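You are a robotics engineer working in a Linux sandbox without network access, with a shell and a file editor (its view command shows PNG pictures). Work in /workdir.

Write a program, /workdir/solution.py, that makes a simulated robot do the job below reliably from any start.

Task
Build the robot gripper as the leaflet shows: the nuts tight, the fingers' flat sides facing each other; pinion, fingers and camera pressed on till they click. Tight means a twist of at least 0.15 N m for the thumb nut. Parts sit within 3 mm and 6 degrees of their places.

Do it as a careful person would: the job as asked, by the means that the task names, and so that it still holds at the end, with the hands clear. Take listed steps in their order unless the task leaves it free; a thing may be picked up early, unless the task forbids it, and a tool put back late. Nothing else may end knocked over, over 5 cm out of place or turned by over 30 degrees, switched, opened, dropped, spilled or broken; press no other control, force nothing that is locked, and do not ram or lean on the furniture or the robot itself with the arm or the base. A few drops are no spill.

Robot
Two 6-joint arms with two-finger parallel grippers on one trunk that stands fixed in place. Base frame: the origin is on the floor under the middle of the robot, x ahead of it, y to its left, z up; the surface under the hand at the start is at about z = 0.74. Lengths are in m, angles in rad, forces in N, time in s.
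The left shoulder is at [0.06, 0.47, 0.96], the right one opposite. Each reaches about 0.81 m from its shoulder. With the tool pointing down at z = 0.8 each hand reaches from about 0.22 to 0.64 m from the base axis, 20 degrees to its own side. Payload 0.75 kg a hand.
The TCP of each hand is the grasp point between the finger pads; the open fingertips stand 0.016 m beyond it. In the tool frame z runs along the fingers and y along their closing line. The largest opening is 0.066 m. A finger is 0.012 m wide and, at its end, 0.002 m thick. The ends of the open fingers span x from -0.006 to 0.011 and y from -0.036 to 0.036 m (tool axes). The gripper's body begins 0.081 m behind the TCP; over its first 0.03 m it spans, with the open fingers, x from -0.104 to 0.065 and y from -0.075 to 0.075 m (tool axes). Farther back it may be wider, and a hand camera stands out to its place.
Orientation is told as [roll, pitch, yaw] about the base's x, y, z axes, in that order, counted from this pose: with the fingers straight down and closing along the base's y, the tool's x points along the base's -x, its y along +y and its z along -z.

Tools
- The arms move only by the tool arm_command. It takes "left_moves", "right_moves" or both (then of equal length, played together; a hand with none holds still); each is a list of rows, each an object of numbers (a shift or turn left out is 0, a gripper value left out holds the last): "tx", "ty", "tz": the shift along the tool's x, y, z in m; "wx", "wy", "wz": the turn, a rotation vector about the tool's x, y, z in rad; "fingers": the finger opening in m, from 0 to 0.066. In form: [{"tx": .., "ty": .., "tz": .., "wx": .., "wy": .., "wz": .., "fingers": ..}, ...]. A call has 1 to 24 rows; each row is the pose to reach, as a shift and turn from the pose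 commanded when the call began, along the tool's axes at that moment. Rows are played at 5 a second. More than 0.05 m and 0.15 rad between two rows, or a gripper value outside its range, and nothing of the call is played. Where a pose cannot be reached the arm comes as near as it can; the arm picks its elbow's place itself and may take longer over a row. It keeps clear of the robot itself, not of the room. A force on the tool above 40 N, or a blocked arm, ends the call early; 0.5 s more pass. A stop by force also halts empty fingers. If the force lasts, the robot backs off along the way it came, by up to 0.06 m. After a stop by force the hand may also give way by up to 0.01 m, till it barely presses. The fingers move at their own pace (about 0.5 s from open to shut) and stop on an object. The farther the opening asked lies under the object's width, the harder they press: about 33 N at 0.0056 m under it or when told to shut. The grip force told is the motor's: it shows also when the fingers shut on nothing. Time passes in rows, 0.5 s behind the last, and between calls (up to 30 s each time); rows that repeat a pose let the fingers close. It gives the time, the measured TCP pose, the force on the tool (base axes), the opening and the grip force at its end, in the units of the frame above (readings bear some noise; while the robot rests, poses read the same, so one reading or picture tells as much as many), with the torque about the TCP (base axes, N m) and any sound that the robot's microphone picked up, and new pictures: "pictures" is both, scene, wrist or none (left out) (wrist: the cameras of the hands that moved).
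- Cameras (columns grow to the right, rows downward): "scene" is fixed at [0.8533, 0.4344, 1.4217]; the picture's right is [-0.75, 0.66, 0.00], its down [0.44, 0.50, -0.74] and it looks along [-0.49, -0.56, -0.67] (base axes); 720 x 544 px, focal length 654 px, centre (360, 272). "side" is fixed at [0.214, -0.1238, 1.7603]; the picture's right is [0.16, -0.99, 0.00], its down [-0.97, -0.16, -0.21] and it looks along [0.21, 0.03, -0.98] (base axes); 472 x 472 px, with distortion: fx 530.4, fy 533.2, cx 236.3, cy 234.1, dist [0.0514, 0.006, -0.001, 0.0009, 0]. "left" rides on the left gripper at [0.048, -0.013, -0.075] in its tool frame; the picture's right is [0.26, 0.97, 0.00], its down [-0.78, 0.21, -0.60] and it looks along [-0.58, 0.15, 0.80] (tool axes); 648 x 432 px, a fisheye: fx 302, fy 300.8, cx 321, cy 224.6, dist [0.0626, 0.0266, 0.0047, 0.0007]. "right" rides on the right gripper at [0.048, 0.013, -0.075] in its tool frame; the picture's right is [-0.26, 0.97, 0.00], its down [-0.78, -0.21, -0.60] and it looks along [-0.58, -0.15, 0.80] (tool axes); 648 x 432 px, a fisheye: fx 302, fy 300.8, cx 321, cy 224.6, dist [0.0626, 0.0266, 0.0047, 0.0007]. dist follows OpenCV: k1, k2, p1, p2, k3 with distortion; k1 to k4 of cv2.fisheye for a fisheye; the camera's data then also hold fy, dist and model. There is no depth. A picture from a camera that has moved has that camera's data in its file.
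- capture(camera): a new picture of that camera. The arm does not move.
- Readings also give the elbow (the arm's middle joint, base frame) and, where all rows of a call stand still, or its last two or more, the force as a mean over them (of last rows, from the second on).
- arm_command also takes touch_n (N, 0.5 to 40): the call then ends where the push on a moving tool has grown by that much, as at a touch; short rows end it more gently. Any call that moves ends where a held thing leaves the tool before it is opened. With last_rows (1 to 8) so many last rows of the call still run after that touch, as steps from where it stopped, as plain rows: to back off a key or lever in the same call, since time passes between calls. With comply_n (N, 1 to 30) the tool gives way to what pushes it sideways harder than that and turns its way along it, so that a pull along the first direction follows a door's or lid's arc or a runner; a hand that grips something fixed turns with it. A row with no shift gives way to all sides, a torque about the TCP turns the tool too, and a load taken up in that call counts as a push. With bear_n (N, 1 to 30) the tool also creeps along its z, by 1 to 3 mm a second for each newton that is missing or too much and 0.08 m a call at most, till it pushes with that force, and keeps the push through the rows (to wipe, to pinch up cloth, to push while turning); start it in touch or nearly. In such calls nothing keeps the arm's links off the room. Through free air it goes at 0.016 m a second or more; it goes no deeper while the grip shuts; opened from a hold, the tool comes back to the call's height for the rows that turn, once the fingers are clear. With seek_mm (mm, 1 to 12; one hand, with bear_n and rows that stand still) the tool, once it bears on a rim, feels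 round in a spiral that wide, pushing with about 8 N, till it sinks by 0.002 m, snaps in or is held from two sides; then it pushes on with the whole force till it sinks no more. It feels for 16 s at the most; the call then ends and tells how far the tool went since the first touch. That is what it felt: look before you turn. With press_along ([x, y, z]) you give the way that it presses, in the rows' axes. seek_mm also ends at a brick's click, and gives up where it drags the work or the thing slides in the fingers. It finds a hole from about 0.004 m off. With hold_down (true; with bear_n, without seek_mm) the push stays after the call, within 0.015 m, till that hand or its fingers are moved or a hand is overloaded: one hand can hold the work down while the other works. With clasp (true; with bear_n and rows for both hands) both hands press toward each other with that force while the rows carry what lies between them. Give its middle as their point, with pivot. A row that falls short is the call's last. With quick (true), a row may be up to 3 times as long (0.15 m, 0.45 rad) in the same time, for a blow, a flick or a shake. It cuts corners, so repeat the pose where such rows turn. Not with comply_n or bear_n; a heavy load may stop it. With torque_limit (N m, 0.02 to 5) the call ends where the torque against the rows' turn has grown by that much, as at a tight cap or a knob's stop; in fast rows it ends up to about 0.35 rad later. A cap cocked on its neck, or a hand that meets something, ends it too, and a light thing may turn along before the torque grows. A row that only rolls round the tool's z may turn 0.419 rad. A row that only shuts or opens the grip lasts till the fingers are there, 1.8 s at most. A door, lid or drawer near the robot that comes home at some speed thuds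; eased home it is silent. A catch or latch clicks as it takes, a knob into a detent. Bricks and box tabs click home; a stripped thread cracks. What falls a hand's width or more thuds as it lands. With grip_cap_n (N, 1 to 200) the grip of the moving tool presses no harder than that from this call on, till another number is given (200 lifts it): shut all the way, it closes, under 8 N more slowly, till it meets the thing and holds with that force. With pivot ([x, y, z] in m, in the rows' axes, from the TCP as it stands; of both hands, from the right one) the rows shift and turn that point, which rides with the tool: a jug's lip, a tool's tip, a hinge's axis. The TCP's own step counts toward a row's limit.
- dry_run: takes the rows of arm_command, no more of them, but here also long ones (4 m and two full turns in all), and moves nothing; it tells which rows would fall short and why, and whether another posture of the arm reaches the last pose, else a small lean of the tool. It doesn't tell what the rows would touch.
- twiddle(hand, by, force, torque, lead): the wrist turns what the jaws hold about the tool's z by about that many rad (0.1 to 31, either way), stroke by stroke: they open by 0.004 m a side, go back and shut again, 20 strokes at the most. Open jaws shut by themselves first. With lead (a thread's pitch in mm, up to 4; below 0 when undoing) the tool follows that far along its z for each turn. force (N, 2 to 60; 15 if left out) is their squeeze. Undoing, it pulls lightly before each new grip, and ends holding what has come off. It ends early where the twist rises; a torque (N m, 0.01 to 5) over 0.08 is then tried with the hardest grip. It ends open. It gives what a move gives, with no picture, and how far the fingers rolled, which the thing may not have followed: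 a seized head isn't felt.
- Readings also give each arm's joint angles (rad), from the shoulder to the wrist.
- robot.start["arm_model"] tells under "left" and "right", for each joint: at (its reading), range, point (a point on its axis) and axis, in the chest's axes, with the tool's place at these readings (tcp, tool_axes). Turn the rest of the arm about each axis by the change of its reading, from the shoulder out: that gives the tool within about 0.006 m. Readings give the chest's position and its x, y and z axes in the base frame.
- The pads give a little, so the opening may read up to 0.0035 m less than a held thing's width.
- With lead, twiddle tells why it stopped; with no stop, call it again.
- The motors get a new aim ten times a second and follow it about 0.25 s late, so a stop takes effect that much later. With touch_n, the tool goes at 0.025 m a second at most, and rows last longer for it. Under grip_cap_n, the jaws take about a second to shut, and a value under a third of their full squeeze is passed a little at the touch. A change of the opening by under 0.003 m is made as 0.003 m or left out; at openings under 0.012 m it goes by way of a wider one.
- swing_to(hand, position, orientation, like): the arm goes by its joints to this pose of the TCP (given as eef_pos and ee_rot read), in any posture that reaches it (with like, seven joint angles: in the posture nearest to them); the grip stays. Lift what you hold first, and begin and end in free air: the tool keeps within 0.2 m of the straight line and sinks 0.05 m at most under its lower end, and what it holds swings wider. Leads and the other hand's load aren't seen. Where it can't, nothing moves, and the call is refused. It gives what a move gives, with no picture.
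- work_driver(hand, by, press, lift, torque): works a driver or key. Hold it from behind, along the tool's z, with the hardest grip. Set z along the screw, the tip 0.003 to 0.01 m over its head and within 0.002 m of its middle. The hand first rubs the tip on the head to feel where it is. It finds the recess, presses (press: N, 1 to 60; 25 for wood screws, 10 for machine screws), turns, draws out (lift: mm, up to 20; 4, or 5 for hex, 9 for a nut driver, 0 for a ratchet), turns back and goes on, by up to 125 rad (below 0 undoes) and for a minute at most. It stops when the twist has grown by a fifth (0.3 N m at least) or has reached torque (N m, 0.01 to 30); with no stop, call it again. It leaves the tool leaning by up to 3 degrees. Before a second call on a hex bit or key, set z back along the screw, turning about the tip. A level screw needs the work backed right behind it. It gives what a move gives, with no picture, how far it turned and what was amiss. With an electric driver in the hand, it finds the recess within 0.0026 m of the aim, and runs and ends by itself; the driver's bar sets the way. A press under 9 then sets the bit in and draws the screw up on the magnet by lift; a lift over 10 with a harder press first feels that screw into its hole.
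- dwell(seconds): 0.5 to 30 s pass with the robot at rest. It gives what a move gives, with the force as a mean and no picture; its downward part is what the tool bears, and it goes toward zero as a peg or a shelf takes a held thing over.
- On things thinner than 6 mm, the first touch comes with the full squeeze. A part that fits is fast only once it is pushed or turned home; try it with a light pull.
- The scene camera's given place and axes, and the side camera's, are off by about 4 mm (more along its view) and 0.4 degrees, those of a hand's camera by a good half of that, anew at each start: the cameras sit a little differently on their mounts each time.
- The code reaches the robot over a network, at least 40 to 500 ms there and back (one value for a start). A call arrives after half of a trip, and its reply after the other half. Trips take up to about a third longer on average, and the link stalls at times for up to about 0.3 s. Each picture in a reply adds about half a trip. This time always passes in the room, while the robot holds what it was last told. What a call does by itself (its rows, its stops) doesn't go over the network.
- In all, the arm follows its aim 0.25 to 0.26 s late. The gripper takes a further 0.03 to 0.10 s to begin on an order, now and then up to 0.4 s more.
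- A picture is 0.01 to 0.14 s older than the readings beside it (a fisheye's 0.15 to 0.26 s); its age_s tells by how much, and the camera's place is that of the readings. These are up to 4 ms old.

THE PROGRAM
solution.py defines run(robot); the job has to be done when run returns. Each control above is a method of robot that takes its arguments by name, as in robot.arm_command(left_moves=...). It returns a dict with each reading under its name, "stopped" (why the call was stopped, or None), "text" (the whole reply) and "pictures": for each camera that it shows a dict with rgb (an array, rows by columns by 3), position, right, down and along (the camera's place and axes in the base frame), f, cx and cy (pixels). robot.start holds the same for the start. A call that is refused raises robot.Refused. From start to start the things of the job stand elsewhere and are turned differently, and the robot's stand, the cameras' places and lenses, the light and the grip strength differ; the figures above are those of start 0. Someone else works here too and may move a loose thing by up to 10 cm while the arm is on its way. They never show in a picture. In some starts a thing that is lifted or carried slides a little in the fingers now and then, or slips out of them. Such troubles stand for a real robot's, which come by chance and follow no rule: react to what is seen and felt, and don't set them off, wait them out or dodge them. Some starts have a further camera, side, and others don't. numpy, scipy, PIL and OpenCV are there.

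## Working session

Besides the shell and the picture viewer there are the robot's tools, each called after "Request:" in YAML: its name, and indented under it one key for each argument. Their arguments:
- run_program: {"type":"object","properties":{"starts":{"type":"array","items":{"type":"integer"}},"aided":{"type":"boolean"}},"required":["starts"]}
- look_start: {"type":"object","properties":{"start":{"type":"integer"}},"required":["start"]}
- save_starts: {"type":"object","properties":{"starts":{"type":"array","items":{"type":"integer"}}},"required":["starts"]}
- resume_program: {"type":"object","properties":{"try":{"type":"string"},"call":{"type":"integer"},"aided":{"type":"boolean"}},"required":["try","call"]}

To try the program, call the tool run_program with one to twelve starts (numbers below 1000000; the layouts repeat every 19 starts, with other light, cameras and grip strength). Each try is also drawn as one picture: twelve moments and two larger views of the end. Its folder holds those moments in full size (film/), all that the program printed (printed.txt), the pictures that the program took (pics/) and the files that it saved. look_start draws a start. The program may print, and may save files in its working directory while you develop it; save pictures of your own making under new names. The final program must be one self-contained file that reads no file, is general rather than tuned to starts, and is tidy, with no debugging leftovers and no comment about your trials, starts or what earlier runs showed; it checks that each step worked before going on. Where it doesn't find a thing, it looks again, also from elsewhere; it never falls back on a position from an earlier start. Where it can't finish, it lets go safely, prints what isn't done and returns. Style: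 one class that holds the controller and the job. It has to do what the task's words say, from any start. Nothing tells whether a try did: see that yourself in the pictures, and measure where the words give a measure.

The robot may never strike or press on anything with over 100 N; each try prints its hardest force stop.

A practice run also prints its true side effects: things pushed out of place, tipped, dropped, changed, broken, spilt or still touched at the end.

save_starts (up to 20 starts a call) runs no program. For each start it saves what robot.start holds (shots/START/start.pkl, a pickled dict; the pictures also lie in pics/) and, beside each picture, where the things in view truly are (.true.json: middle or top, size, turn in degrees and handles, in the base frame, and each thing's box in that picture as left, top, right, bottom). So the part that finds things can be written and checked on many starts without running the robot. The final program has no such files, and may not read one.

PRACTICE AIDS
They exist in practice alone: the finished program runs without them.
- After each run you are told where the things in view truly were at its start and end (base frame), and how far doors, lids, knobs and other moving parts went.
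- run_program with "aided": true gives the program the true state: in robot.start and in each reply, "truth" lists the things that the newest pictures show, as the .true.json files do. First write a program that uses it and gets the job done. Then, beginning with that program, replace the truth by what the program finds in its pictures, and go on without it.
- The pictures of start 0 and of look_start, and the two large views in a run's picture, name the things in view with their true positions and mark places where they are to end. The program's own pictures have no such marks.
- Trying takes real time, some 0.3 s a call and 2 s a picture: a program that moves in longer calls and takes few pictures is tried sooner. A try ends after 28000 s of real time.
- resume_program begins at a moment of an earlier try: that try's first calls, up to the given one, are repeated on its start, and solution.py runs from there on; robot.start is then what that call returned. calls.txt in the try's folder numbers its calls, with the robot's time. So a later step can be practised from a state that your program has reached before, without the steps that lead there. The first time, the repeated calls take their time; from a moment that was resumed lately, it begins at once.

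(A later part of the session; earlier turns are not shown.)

View /workdir/tmp/a.png

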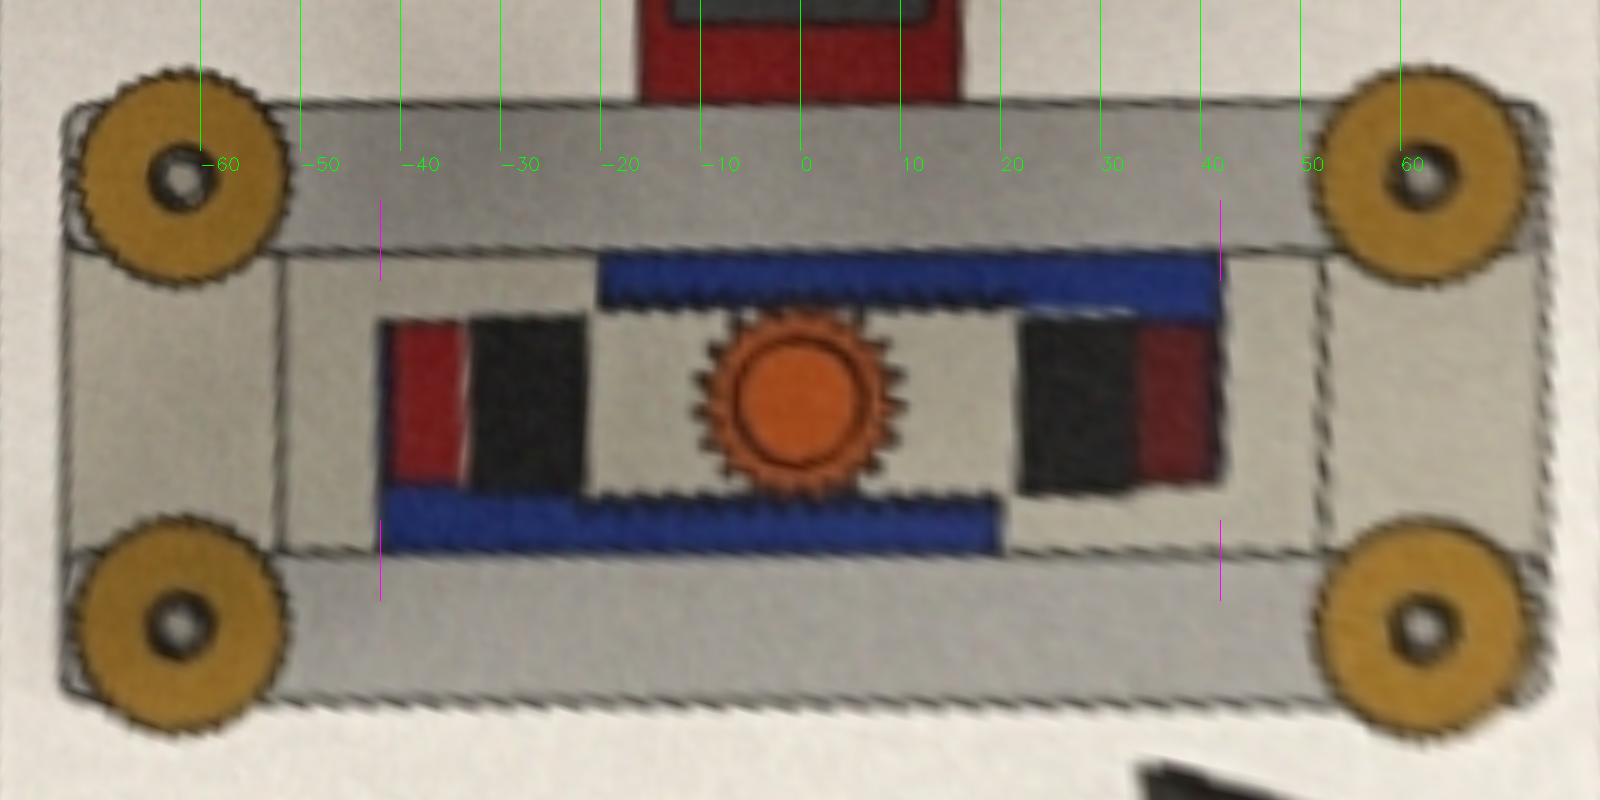

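```bash
cd /workdir; cat tmp/plan.txt | grep -v -i "warn\|arccos"; grep -E "TRY|SINK|PRESS|HOME|PLACED|TROUBLE|LINE" runs/033_start0/log.txt | sed -E 's/ bias.*\] / /; s/ enc [0-9.]+//; s/  +/ /g' | cut -c1-130 | grep -v "TRY nut" | head -120
```

```text
[52 170] TRY servo 1 [-0.8 0.4] aim [0. 0.] z 4.2 [-0.2 0.4 0.2] Fz 1.6 
[53 173] TRY servo 2 [0.3 0.2] aim [0. 0.] z -5.1 [ 0.2 0. -0. ] Fz 2.6 
[55 176] SINK left 0.2 F [-5.2 -3.3 7.3] [-1 22 5 3 -5 -4] 
[56 177] PRESS 10 dz -0.2 F [8.6 6.9 9.3] 
[57 178] HOME [0.1 0. 0.6] [ 0.3 -0.2 -0. ] F [-0.3 -0.4 1.3] False
[60 182] PLACED servo sup 0.72 n 341 [-0.2 -0.2 0.4] [-0.4 0.4 -0.1] #18
[67 203] TRY track 1 [-1.3 -1.8] aim [0. 0.] z 1.4 [-0.4 0.5 -0.1] Fz 2.6 
[68 206] TRY track 2 [2.3 1.9] aim [0. 0.] z 0.6 [ 0.2 -0.6 -0.5] Fz 6.1 
[69 210] TRY track 3 [-0.2 0.6] aim [0. 0.] z -3.2 [-0.1 0.4 0.3] Fz 2.1 
[73 216] SINK left 0.1 F [-2.3 -3. 7.2] [ 1 21 5 2 -3 -3] 
[74 218] PRESS 10 dz -0.0 F [0.6 1.2 7.9] 
[75 219] HOME [-0.1 0.6 0.5] [-0.1 0.6 0.2] F [-3.3 -1.1 -1.6] False
[78 223] PLACED track sup 0.88 n 812 [-0.1 0.2 0. ] [-0.2 0.6 0. ] #33
[86 253] TRY pinion 1 [ 1.5 -1.1] aim [0. 0.] z 2.8 [ 0. -0.3 -0.7] Fz 2.7 
[87 256] TRY pinion 2 [ 0.8 -0.6] aim [0. 0.] z -0.5 [-0.8 -0.7 -0.1] Fz 5.3 
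[88 259] TRY pinion 3 [-0.5 -0.9] aim [0. 0.] z -0.0 [ 0.1 0.2 -0.2] Fz 6.0 
[89 262] TRY pinion 4 [-0.3 -1. ] aim [0. 0.2] z -0.1 [ 0.2 0. -0.1] Fz 4.8 
[90 265] TRY pinion 5 [-0.6 -0.9] aim [0. 0.2] z -0.1 [-0.2 -0.2 0.4] Fz 5.8 
[91 268] TRY pinion 6 [0.8 0.6] aim [0. 0.2] z 0.0 [-0.6 -0.2 0. ] Fz 6.4 
[92 271] TRY pinion 7 [-1.6 0.9] aim [-0.2 0.2] z -0.1 [ 0.1 -0.1 0. ] Fz 6.0 
[93 274] TRY pinion 8 [-1.5 0.9] aim [-0.2 0.2] z -0.2 [0. 0. 0.] Fz 7.4 
[94 278] TRY pinion 9 [ 1.2 -0.3] aim [0. 0.2] z -0.1 [-0.7 -0.7 0.2] Fz 6.4 
[95 281] TRY pinion 10 [-0.3 1.2] aim [-0.2 0.2] z -0.2 [0.1 0.2 0. ] Fz 5.8 
[96 284] TRY pinion 11 [0.6 1. ] aim [0. 0.2] z -0.2 [ 0.1 -0.1 0.2] Fz 4.5 
[97 287] TRY pinion 12 [-0.4 -0.2] aim [-0.2 0. ] z -0.3 [-0. 0. 0.2] Fz 5.0 
[98 290] TRY pinion 13 [-1.3 1. ] aim [0. 0.2] z -0.3 [0.2 0.3 0.1] Fz 7.2 
[99 293] TRY pinion 14 [-0.2 0.2] aim [0. 0.2] z -0.2 [-0.1 0. 0.1] Fz 5.7 
[100 296] TRY pinion 15 [-0.5 1.1] aim [0.2 0. ] z -0.2 [-0.1 0.1 -0. ] Fz 5.4 
[101 299] TRY pinion 16 [ 0.2 -0.9] aim [0.2 0. ] z -0.8 [-0.2 -0.4 -0.1] Fz 5.0 
[102 302] TRY pinion 17 [-0.3 0.3] aim [0.2 0.2] z -0.2 [-0. -0. 0.2] Fz 5.8 
[103 305] TRY pinion 18 [ 0.4 -0.8] aim [0.5 0. ] z -1.0 [0. 0.1 0. ] Fz 3.6 
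[104 308] TRY pinion 19 [1.1 0.3] aim [0.5 0.2] z -0.1 [-0.3 -0.2 0.2] Fz 4.9 
[105 312] TRY pinion 20 [-0.2 0.4] aim [0.2 0.2] z -0.3 [0.4 0.5 0.2] Fz 6.4 
[106 315] TRY pinion 21 [-0.5 -0.4] aim [-1. -0.2] z -0.3 [-0.2 -0.2 0.1] Fz 5.6 
[107 318] TRY pinion 22 [0.2 1.9] aim [0.5 0.2] z -0.2 [0.1 0. 0.2] Fz 5.7 
[108 321] TRY pinion 23 [0. 0.8] aim [0.5 0.2] z -0.2 [-0. 0.3 0.2] Fz 6.4 
[109 324] TRY pinion 24 [-0.6 -0.4] aim [-1.2 -0.2] z -0.2 [-0.2 -0.2 0. ] Fz 5.3 
[110 327] TRY pinion 25 [0.2 0.1] aim [0.8 0. ] z -0.2 [ 0.1 0.2 -0.1] Fz 5.9 
[111 330] TRY pinion 26 [-1.2 -0.6] aim [-1.2 -0.2] z -0.2 [-0.2 -0.1 -0.1] Fz 5.9 
[112 333] TRY pinion 27 [ 0.2 -0.4] aim [ 1. -0.2] z -5.4 [0.5 0. 0. ] Fz 3.9 
[113 334] SINK left -0.4 F [-3.8 5.7 6. ] [ 3 21 9 -6 -3 6] 
[114 336] PRESS 14 dz -0.6 F [ 4.2 -6.8 11.6] 
[115 337] PRESS 21 dz -1.3 F [ 5.8 -7.2 19. ] ['heard: snap']
[116 339] HOME [-0.3 0.7 -0.8] [-0.1 -0.1 -0.5] F [ 7. -9.3 0.7] True
[119 344] PLACED pinion sup 0.68 n 160 [ 0.6 -0.8 -1. ] [ 0.5 0.3 -0.1] #96
[128 367] TRY rack 1 [ 1.1 -0. ] aim [0. 0.] z 5.0 [0.1 0.7 0.2] Fz 2.2 
[129 371] TRY rack 2 [-0.4 0.6] aim [0. 0.] z -5.1 [-0.2 -0.1 0. ] Fz 2.6 
[131 374] SINK left -1.0 F [-4.6 -2.9 5.8] [ 1 19 7 -1 -4 0] 
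[132 375] PRESS 10 dz -0.1 F [1.2 1.2 9.1] 
[133 376] HOME [ 0.5 1.5 -0.4] [ 0.6 -0.3 -0.3] F [7.3 6. 2.4] False
[133 376] LINE 1.5
[134 378] LINE 2.1
[135 379] LINE 1.5
[136 381] LINE 1.3
[140 387] PLACED rack sup 0.64 n 258 [0.5 1.1 0.6] [ 0.5 -2.1 -0.8] #117
[147 409] TRY rack 1 [-0.8 -0. ] aim [0. 0.] z 5.5 [ 0.5 -0.3 -0.1] Fz 2.3 
[148 412] TRY rack 2 [0.1 1.2] aim [0. 0.] z -4.7 [-0. -0.2 0.4] Fz 2.9 
[150 415] SINK left 0.4 F [ 3.3 3.2 10.2] [-2 21 9 3 -5 3] 
[151 417] PRESS 10 dz -0.1 F [ 5.8 6.5 10.7] 
[152 418] HOME [-7. 2.2 1.1] [ 1.3 19.2 1. ] F [4.5 4.9 1.6] False
[152 418] LINE 2.2
[153 420] LINE 1.0
[154 422] LINE 0.8
[157 426] PLACED rack sup 0.78 n 232 [0.3 0.6 0.7] [ 0.5 -0.6 0.3] #134
[178 488] TRY keeper 1 [ 0.2 -0.8] aim [0. 0.] z 1.8 [-0.2 0.8 -0.2] Fz 1.6 
[179 491] TRY keeper 2 [0.3 0.7] aim [0. 0.] z -4.8 [-0.4 0.2 0.1] Fz 2.5 
[180 492] SINK left 2.4 F [2.5 1.2 2.6] [ 2 19 0 3 4 2] 
[181 494] HOME [-0.3 0.4 0.8] [0. 0.4 0.1] F [ 9.1 8. -0.4] False
[184 498] PLACED keeper sup 0.90 n 186 [0.1 0.1 1. ] [ 0.8 0.1 -0.2] #151
[206 571] TRY keeper 1 [0.2 0.3] aim [0. 0.] z 5.4 [0.2 0.5 0. ] Fz 2.9 
[207 574] TRY keeper 2 [0.5 0.2] aim [0. 0.] z -5.2 [0.1 0.2 0.1] Fz 2.3 
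[208 576] SINK left 2.5 F [0.2 0.3 2.5] [ 2 13 10 1 -4 3] 
[209 577] HOME [0.5 0.3 2.3] [0.2 0.4 0.1] F [ 0. 0.1 -1.3] False
[212 581] PLACED keeper sup 0.87 n 211 [ 0.1 -0.2 0.1] [0. 0.5 0.1] #168
[314 856] PLACED nut sup 0.76 n 155 [-1.5 0.5 1.4] [ 0.1 0.1 -0.3] #184
[387 1070] PLACED nut sup 0.79 n 150 [0.2 0.2 0.6] [ 0.6 -0.1 -0.2] #200
[463 1298] PLACED nut sup 0.76 n 147 [ 0.4 -0.4 1. ] [-0.4 -0.1 -0.4] #220
[531 1510] PLACED nut sup 0.74 n 147 [0.2 0.4 0.8] [0.1 0.6 0.3] #236
[539 1532] TRY finger 1 [-1.2 -1.3] aim [0. 0.] z 3.5 [-0.3 0.4 0.2] Fz 2.2 
[540 1536] TRY finger 2 [0.5 0.5] aim [0. 0.] z -4.4 [ 0.5 -0.4 0.5] Fz 3.1 
[542 1539] SINK left -0.4 F [-1.3 -1.3 7.1] [ 0 17 12 5 -10 0] 
[543 1540] PRESS 14 dz -0.3 F [-3.6 -2.4 11.1] 
[544 1542] PRESS 21 dz -1.1 F [ 6.3 6. 20.1] ['heard: snap']
[545 1543] HOME [ 0.3 0. -1.5] [ 0.1 -0.2 0.7] F [-3.5 -3.4 -1.4] True
[545 1543] LINE 7.8
[546 1545] LINE 5.1
[547 1548] LINE 3.3
[548 1549] LINE 2.5
[552 1556] PLACED finger sup 0.74 n 277 [ 0.8 2.9 -1.1] [ 0.2 0.1 -0.2] #265
[560 1581] TRY finger 1 [0.8 0.4] aim [0. 0.] z 4.9 [0.3 0.1 0.3] Fz 2.4 
[561 1584] TRY finger 2 [1.2 0.9] aim [0. 0.] z -0.9 [ 0.2 -0.3 -0.1] Fz 10.5 
[562 1588] TRY finger 3 [0.1 0.2] aim [0. 0.] z -0.9 [ 0.1 -0.3 0. ] Fz 11.6 
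[563 1591] TRY finger 4 [0.3 0.2] aim [-0.2 -0.2] z -0.8 [ 0.2 -0.3 -0.2] Fz 10.0 
[564 1594] TRY finger 5 [-0.8 -0.2] aim [-0.2 -0.2] z -0.7 [ 0.1 -0.2 -0.3] Fz 7.7 
[565 1597] TRY finger 6 [-0.1 -0.5] aim [ 0. -0.5] z -0.6 [-0.2 -0.2 0.2] Fz 8.4 
[566 1601] TRY finger 7 [-1.1 1.5] aim [-0.2 0.5] z -0.6 [ 0.3 -0.2 0. ] Fz 6.9 
[567 1604] TRY finger 8 [ 0.9 -1.5] aim [ 0.5 -0.5] z -1.4 [-0. -0.1 0.2] Fz 10.4 
[568 1607] TRY finger 9 [-0.4 -0.1] aim [-0.2 0.5] z -1.1 [ 0.1 -0.1 0.3] Fz 10.6 
[569 1610] TRY finger 10 [-0.7 -2.1] aim [ 0.8 -0.2] z -5.5 [-0.6 0.4 -0.1] Fz 2.4 
[571 1613] SINK left -1.6 F [0.7 1. 5.1] [-1 16 12 4 -3 -5] 
[572 1615] PRESS 14 dz -0.1 F [-2.6 -1.8 9.9] 
[573 1616] PRESS 21 dz -0.3 F [ 7.6 7.1 19.5] 
[574 1618] PRESS 27 dz -0.6 F [ 2.5 -0.1 25.6] 
[575 1619] PRESS 32 dz -1.2 F [ 0.1 0.7 28.1] 
[576 1620] PRESS 36 dz -17.8 F [ 2.3 0.7 25.1] 
[578 1622] PRESS 36 dz -16.3 F [-6.7 -6.2 -0.4] ['stops so far: 1, the hardest at 48 N']
[579 1624] HOME [ -2.4 -6.6 -16.9] [10.2 4.1 1.2] F [-6.9 -4.4 -1.7] False
[580 1628] TRY finger 11 [-0. 2.1] aim [0. 0.] z -4.8 [1.9 0.5 0. ] Fz 3.2 ['stops so far: 1, the hardest at 48 N']
[582 1631] SINK left -3.9 F [2.9 2.6 3. ] [ 1 9 4 -1 0 3] ['stops so far: 1, the hardest at 48 N']
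[583 1632] PRESS 14 dz -0.1 F [-4.8 -4.3 10.4] ['stops so far: 1, the hardest at 48 N']
[584 1634] PRESS 21 dz -1.0 F [ 5.9 4.7 20.8] ['stops so far: 1, the hardest at 48 N']
[585 1635] PRESS 27 dz -6.7 F [ 0.8 -0.2 20.8] ['stops so far: 1, the hardest at 48 N']
[586 1637] PRESS 32 dz -17.9 F [ -8.1 -11.3 23.9] ['stops so far: 1, the hardest at 48 N']
[588 1639] PRESS 36 dz -17.9 F [10.5 10.2 2.5] ['stops so far: 2, the hardest at 48 N']
[589 1640] TROUBLE the finger sits badly in the fingers
[614 1710] TRY finger 1 [-1.8 -2.8] aim [0. 0.] z 3.9 [-0.5 -0.2 -1.8] Fz 4.3 ['stops so far: 2, the hardest at 48 N']
[615 1714] TRY finger 2 [-0.4 -3.3] aim [0. 0.] z -5.1 [-0.1 0. -0.7] Fz 1.1 ['stops so far: 2, the hardest at 48 N']
[617 1717] SINK left -0.2 F [-7.7 7.3 6.2] [-1 14 4 -1 -3 5] ['stops so far: 2, the hardest at 48 N']
[618 1719] PRESS 14 dz -0.4 F [-3.7 3.9 17.6] ['stops so far: 2, the hardest at 48 N']
[619 1720] PRESS 21 dz -0.8 F [ 1.9 0.9 25.1] ['stops so far: 2, the hardest at 48 N']
```

```bash
cd /workdir; cat tmp/plan.txt | grep -v -i "warn\|arccos"; grep -hE "TRY nut|PULL" runs/033_start*/log.txt | sed -E 's/ bias.*\] / /; s/ enc [0-9.]+//; s/  +/ /g; s/aim \[0. 0.\]//' | cut -c1-100 | head -60; grep -h "PRESS.*snap" runs/0[23]*/log.txt | cut -c1-70
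```

```text
start 1: pinion[l27>75 c4.3 4s] nut[r0>0 l7>7 c0.1 16s] 64s
start 11: pinion[FAIL 5s] nut[r7>7 l60>29 c2.0 13s] nut[r14>14 l0>0 c0.0 12s] 84s
start 12: rack[FAIL 1s] 73s
[221 615] TRY nut 1 [ 0.2 -0.1]  z 7.3 [ 0.9 -1.3 -0.3] Fz 2.6 
[222 618] TRY nut 2 [0. 0.6]  z -0.1 [-0. -1. 0.4] Fz 9.9 
[224 622] PULL [0.5 0.6 6.1] [0.2 0.3 6.1] rise 2.7 4
[322 880] TRY nut 1 [ 0.5 -0.1]  z 5.4 [-0.1 0.5 0.2] Fz 2.4 
[323 882] TRY nut 2 [-0.4 0.3]  z 0.3 [-0.4 0.2 -0.1] Fz 7.4 
[325 888] PULL [0.6 0.8 6.8] [0.5 0.8 6.8] rise 1.6 15
[395 1097] TRY nut 1 [-1.8 -1.9]  z 3.8 [ 0.1 -0.2 0.2] Fz 1.7 
[396 1100] TRY nut 2 [1.2 2.2]  z 0.4 [ 0.7 -0.8 -0.3] Fz 10.4 
[397 1102] PULL [1.2 2.2 7.8] [ 1.2 2.3 10.7] rise 3.7 0
[399 1106] TRY nut 3 [-0.9 -0.7]  z -0.2 [ 0.4 -0.1 0.2] Fz 7.7 
[401 1112] PULL [0. 0.2 6.7] [-0.1 -0.3 6.5] rise 2.6 15
[471 1325] TRY nut 1 [ 0.8 -0.6]  z 4.2 [0. 0.1 0.6] Fz 3.3 
[472 1328] TRY nut 2 [-0.1 0.5]  z -0.6 [-0.4 0.4 -0.6] Fz 12.6 
[474 1334] PULL [0.2 0.1 5.4] [0.1 0.1 5.4] rise 1.8 15
[203 611] TRY nut 1 [-0.3 1.3]  z 3.1 [-0.1 1.4 -0.3] Fz 2.9 
[204 614] TRY nut 2 [-0.6 0. ]  z -1.1 [ 0.2 0.7 -0. ] Fz 6.7 
[206 621] PULL [0.5 0.5 5.9] [0.2 0.3 5.6] rise 1.7 15
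[295 890] TRY nut 1 [ 0.4 -0.5]  z -1.2 [-0.5 1. 0.1] Fz 0.8 
[296 894] TRY nut 2 [-0.6 -1.3]  z -0.4 [ 0.5 -0.9 -0.8] Fz 3.0 
[298 900] PULL [-1.6 -0.6 6.9] [-1.6 -0.6 6.9] rise 1.0 9
[476 1387] TRY nut 1 [-0.3 -0.6]  z 4.4 [ 0.2 -0.7 -0.6] Fz 2.2 
[477 1391] TRY nut 2 [-0.4 -0.5]  z -0.4 [-0.1 -0.3 0. ] Fz 8.8 
[479 1398] PULL [-0. -0.5 6.5] [-0.1 -0.6 6.7] rise 3.3 18
[273 857] TRY nut 1 [-0.7 -0.2]  z 5.3 [ 0.7 -1.1 -0.1] Fz 2.2 
[274 860] TRY nut 2 [-0.1 0.3]  z -0.9 [ 0. -1.6 -0.4] Fz 8.3 
[276 864] PULL [0.2 0.1 6.8] [-0.5 0.1 6.1] rise 1.4 3
[374 1131] TRY nut 1 [-1.2 0.1]  z 3.9 [-0. 0.1 0.1] Fz 3.5 
[375 1134] TRY nut 2 [-0.8 -0.2]  z -0.7 [-0.1 -0. -0.1] Fz 9.7 
[377 1141] PULL [-0.1 0.1 6.8] [-0.1 0.3 6.8] rise 2.8 15
[442 1360] TRY nut 1 [-1.3 -1.1]  z 3.3 [ 0.7 -0.3 0.2] Fz 2.5 
[443 1363] TRY nut 2 [-0.6 -0.5]  z -1.5 [-0.2 -0. 0.1] Fz 9.0 
[445 1370] PULL [-0.4 0.1 6. ] [-0.2 -0.2 5.6] rise 2.1 16
[231 610] TRY nut 1 [-3. 2.2]  z 2.2 [-0.1 0. 0.1] Fz 2.5 
[232 613] TRY nut 2 [-0.6 -0. ]  z -1.4 [-0.2 -0.2 -0. ] Fz 7.6 
[234 616] PULL [-0.5 0.2 5.9] [-0.6 0.2 5.8] rise 0.3 3
[334 889] TRY nut 1 [0.1 0.5]  z 4.8 [0.1 0. 0.3] Fz 2.2 
[335 892] TRY nut 2 [ 1. -0.3]  z -0.5 [ 0.1 -1.1 -0.2] Fz 5.6 
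[337 896] PULL [ 0.9 -0.3 7.3] [-3.7 1.9 12.3] rise 9.2 4
[339 901] TRY nut 3 [1.2 0.4] aim [-0.2 0. ] z -0.1 [ 1.6 -0.7 -1.6] Fz 12.7 
[341 906] PULL [0.5 0.3 6.4] [ 0.8 0.1 14.3] rise 8.0 2
[343 910] TRY nut 4 [-2. -2.9] aim [-0.2 0. ] z -0.2 [ 2.8 -0.6 -2.2] Fz 12.8 
[344 912] PULL [-2. -2.9 7.2] [-1. -2. 10.8] rise 5.6 0
[346 916] TRY nut 5 [-0.7 -3.5] aim [-0.2 0. ] z -0.3 [ 1.9 0.4 -1.5] Fz 12.3 
[347 918] PULL [-0.7 -3.5 7.1] [-0.3 -3.7 10.5] rise 6.8 0
[115 337] PRESS 21 dz -1.3 F [ 5.8 -7.2 19. ] ['heard: snap']
[544 1542] PRESS 21 dz -1.1 F [ 6.3  6.  20.1] ['heard: snap']
[636 1759] PRESS 21 dz -1.2 F [-7.7  6.8 26.9] ['heard: snap', 'stops 
[712 1931] PRESS 21 dz -4.3 F [ 7.9  8.2 14.7] ['heard: snap', 'stops 
[93 301] PRESS 21 dz -1.3 F [ 4.7 -4.  19.7] ['heard: snap']
[113 357] PRESS 21 dz -1.9 F [ 4.9 -7.5 18.8] ['heard: snap']
[117 331] PRESS 27 dz -2.0 F [ 7.8 -9.9 23.7] ['heard: snap']
```

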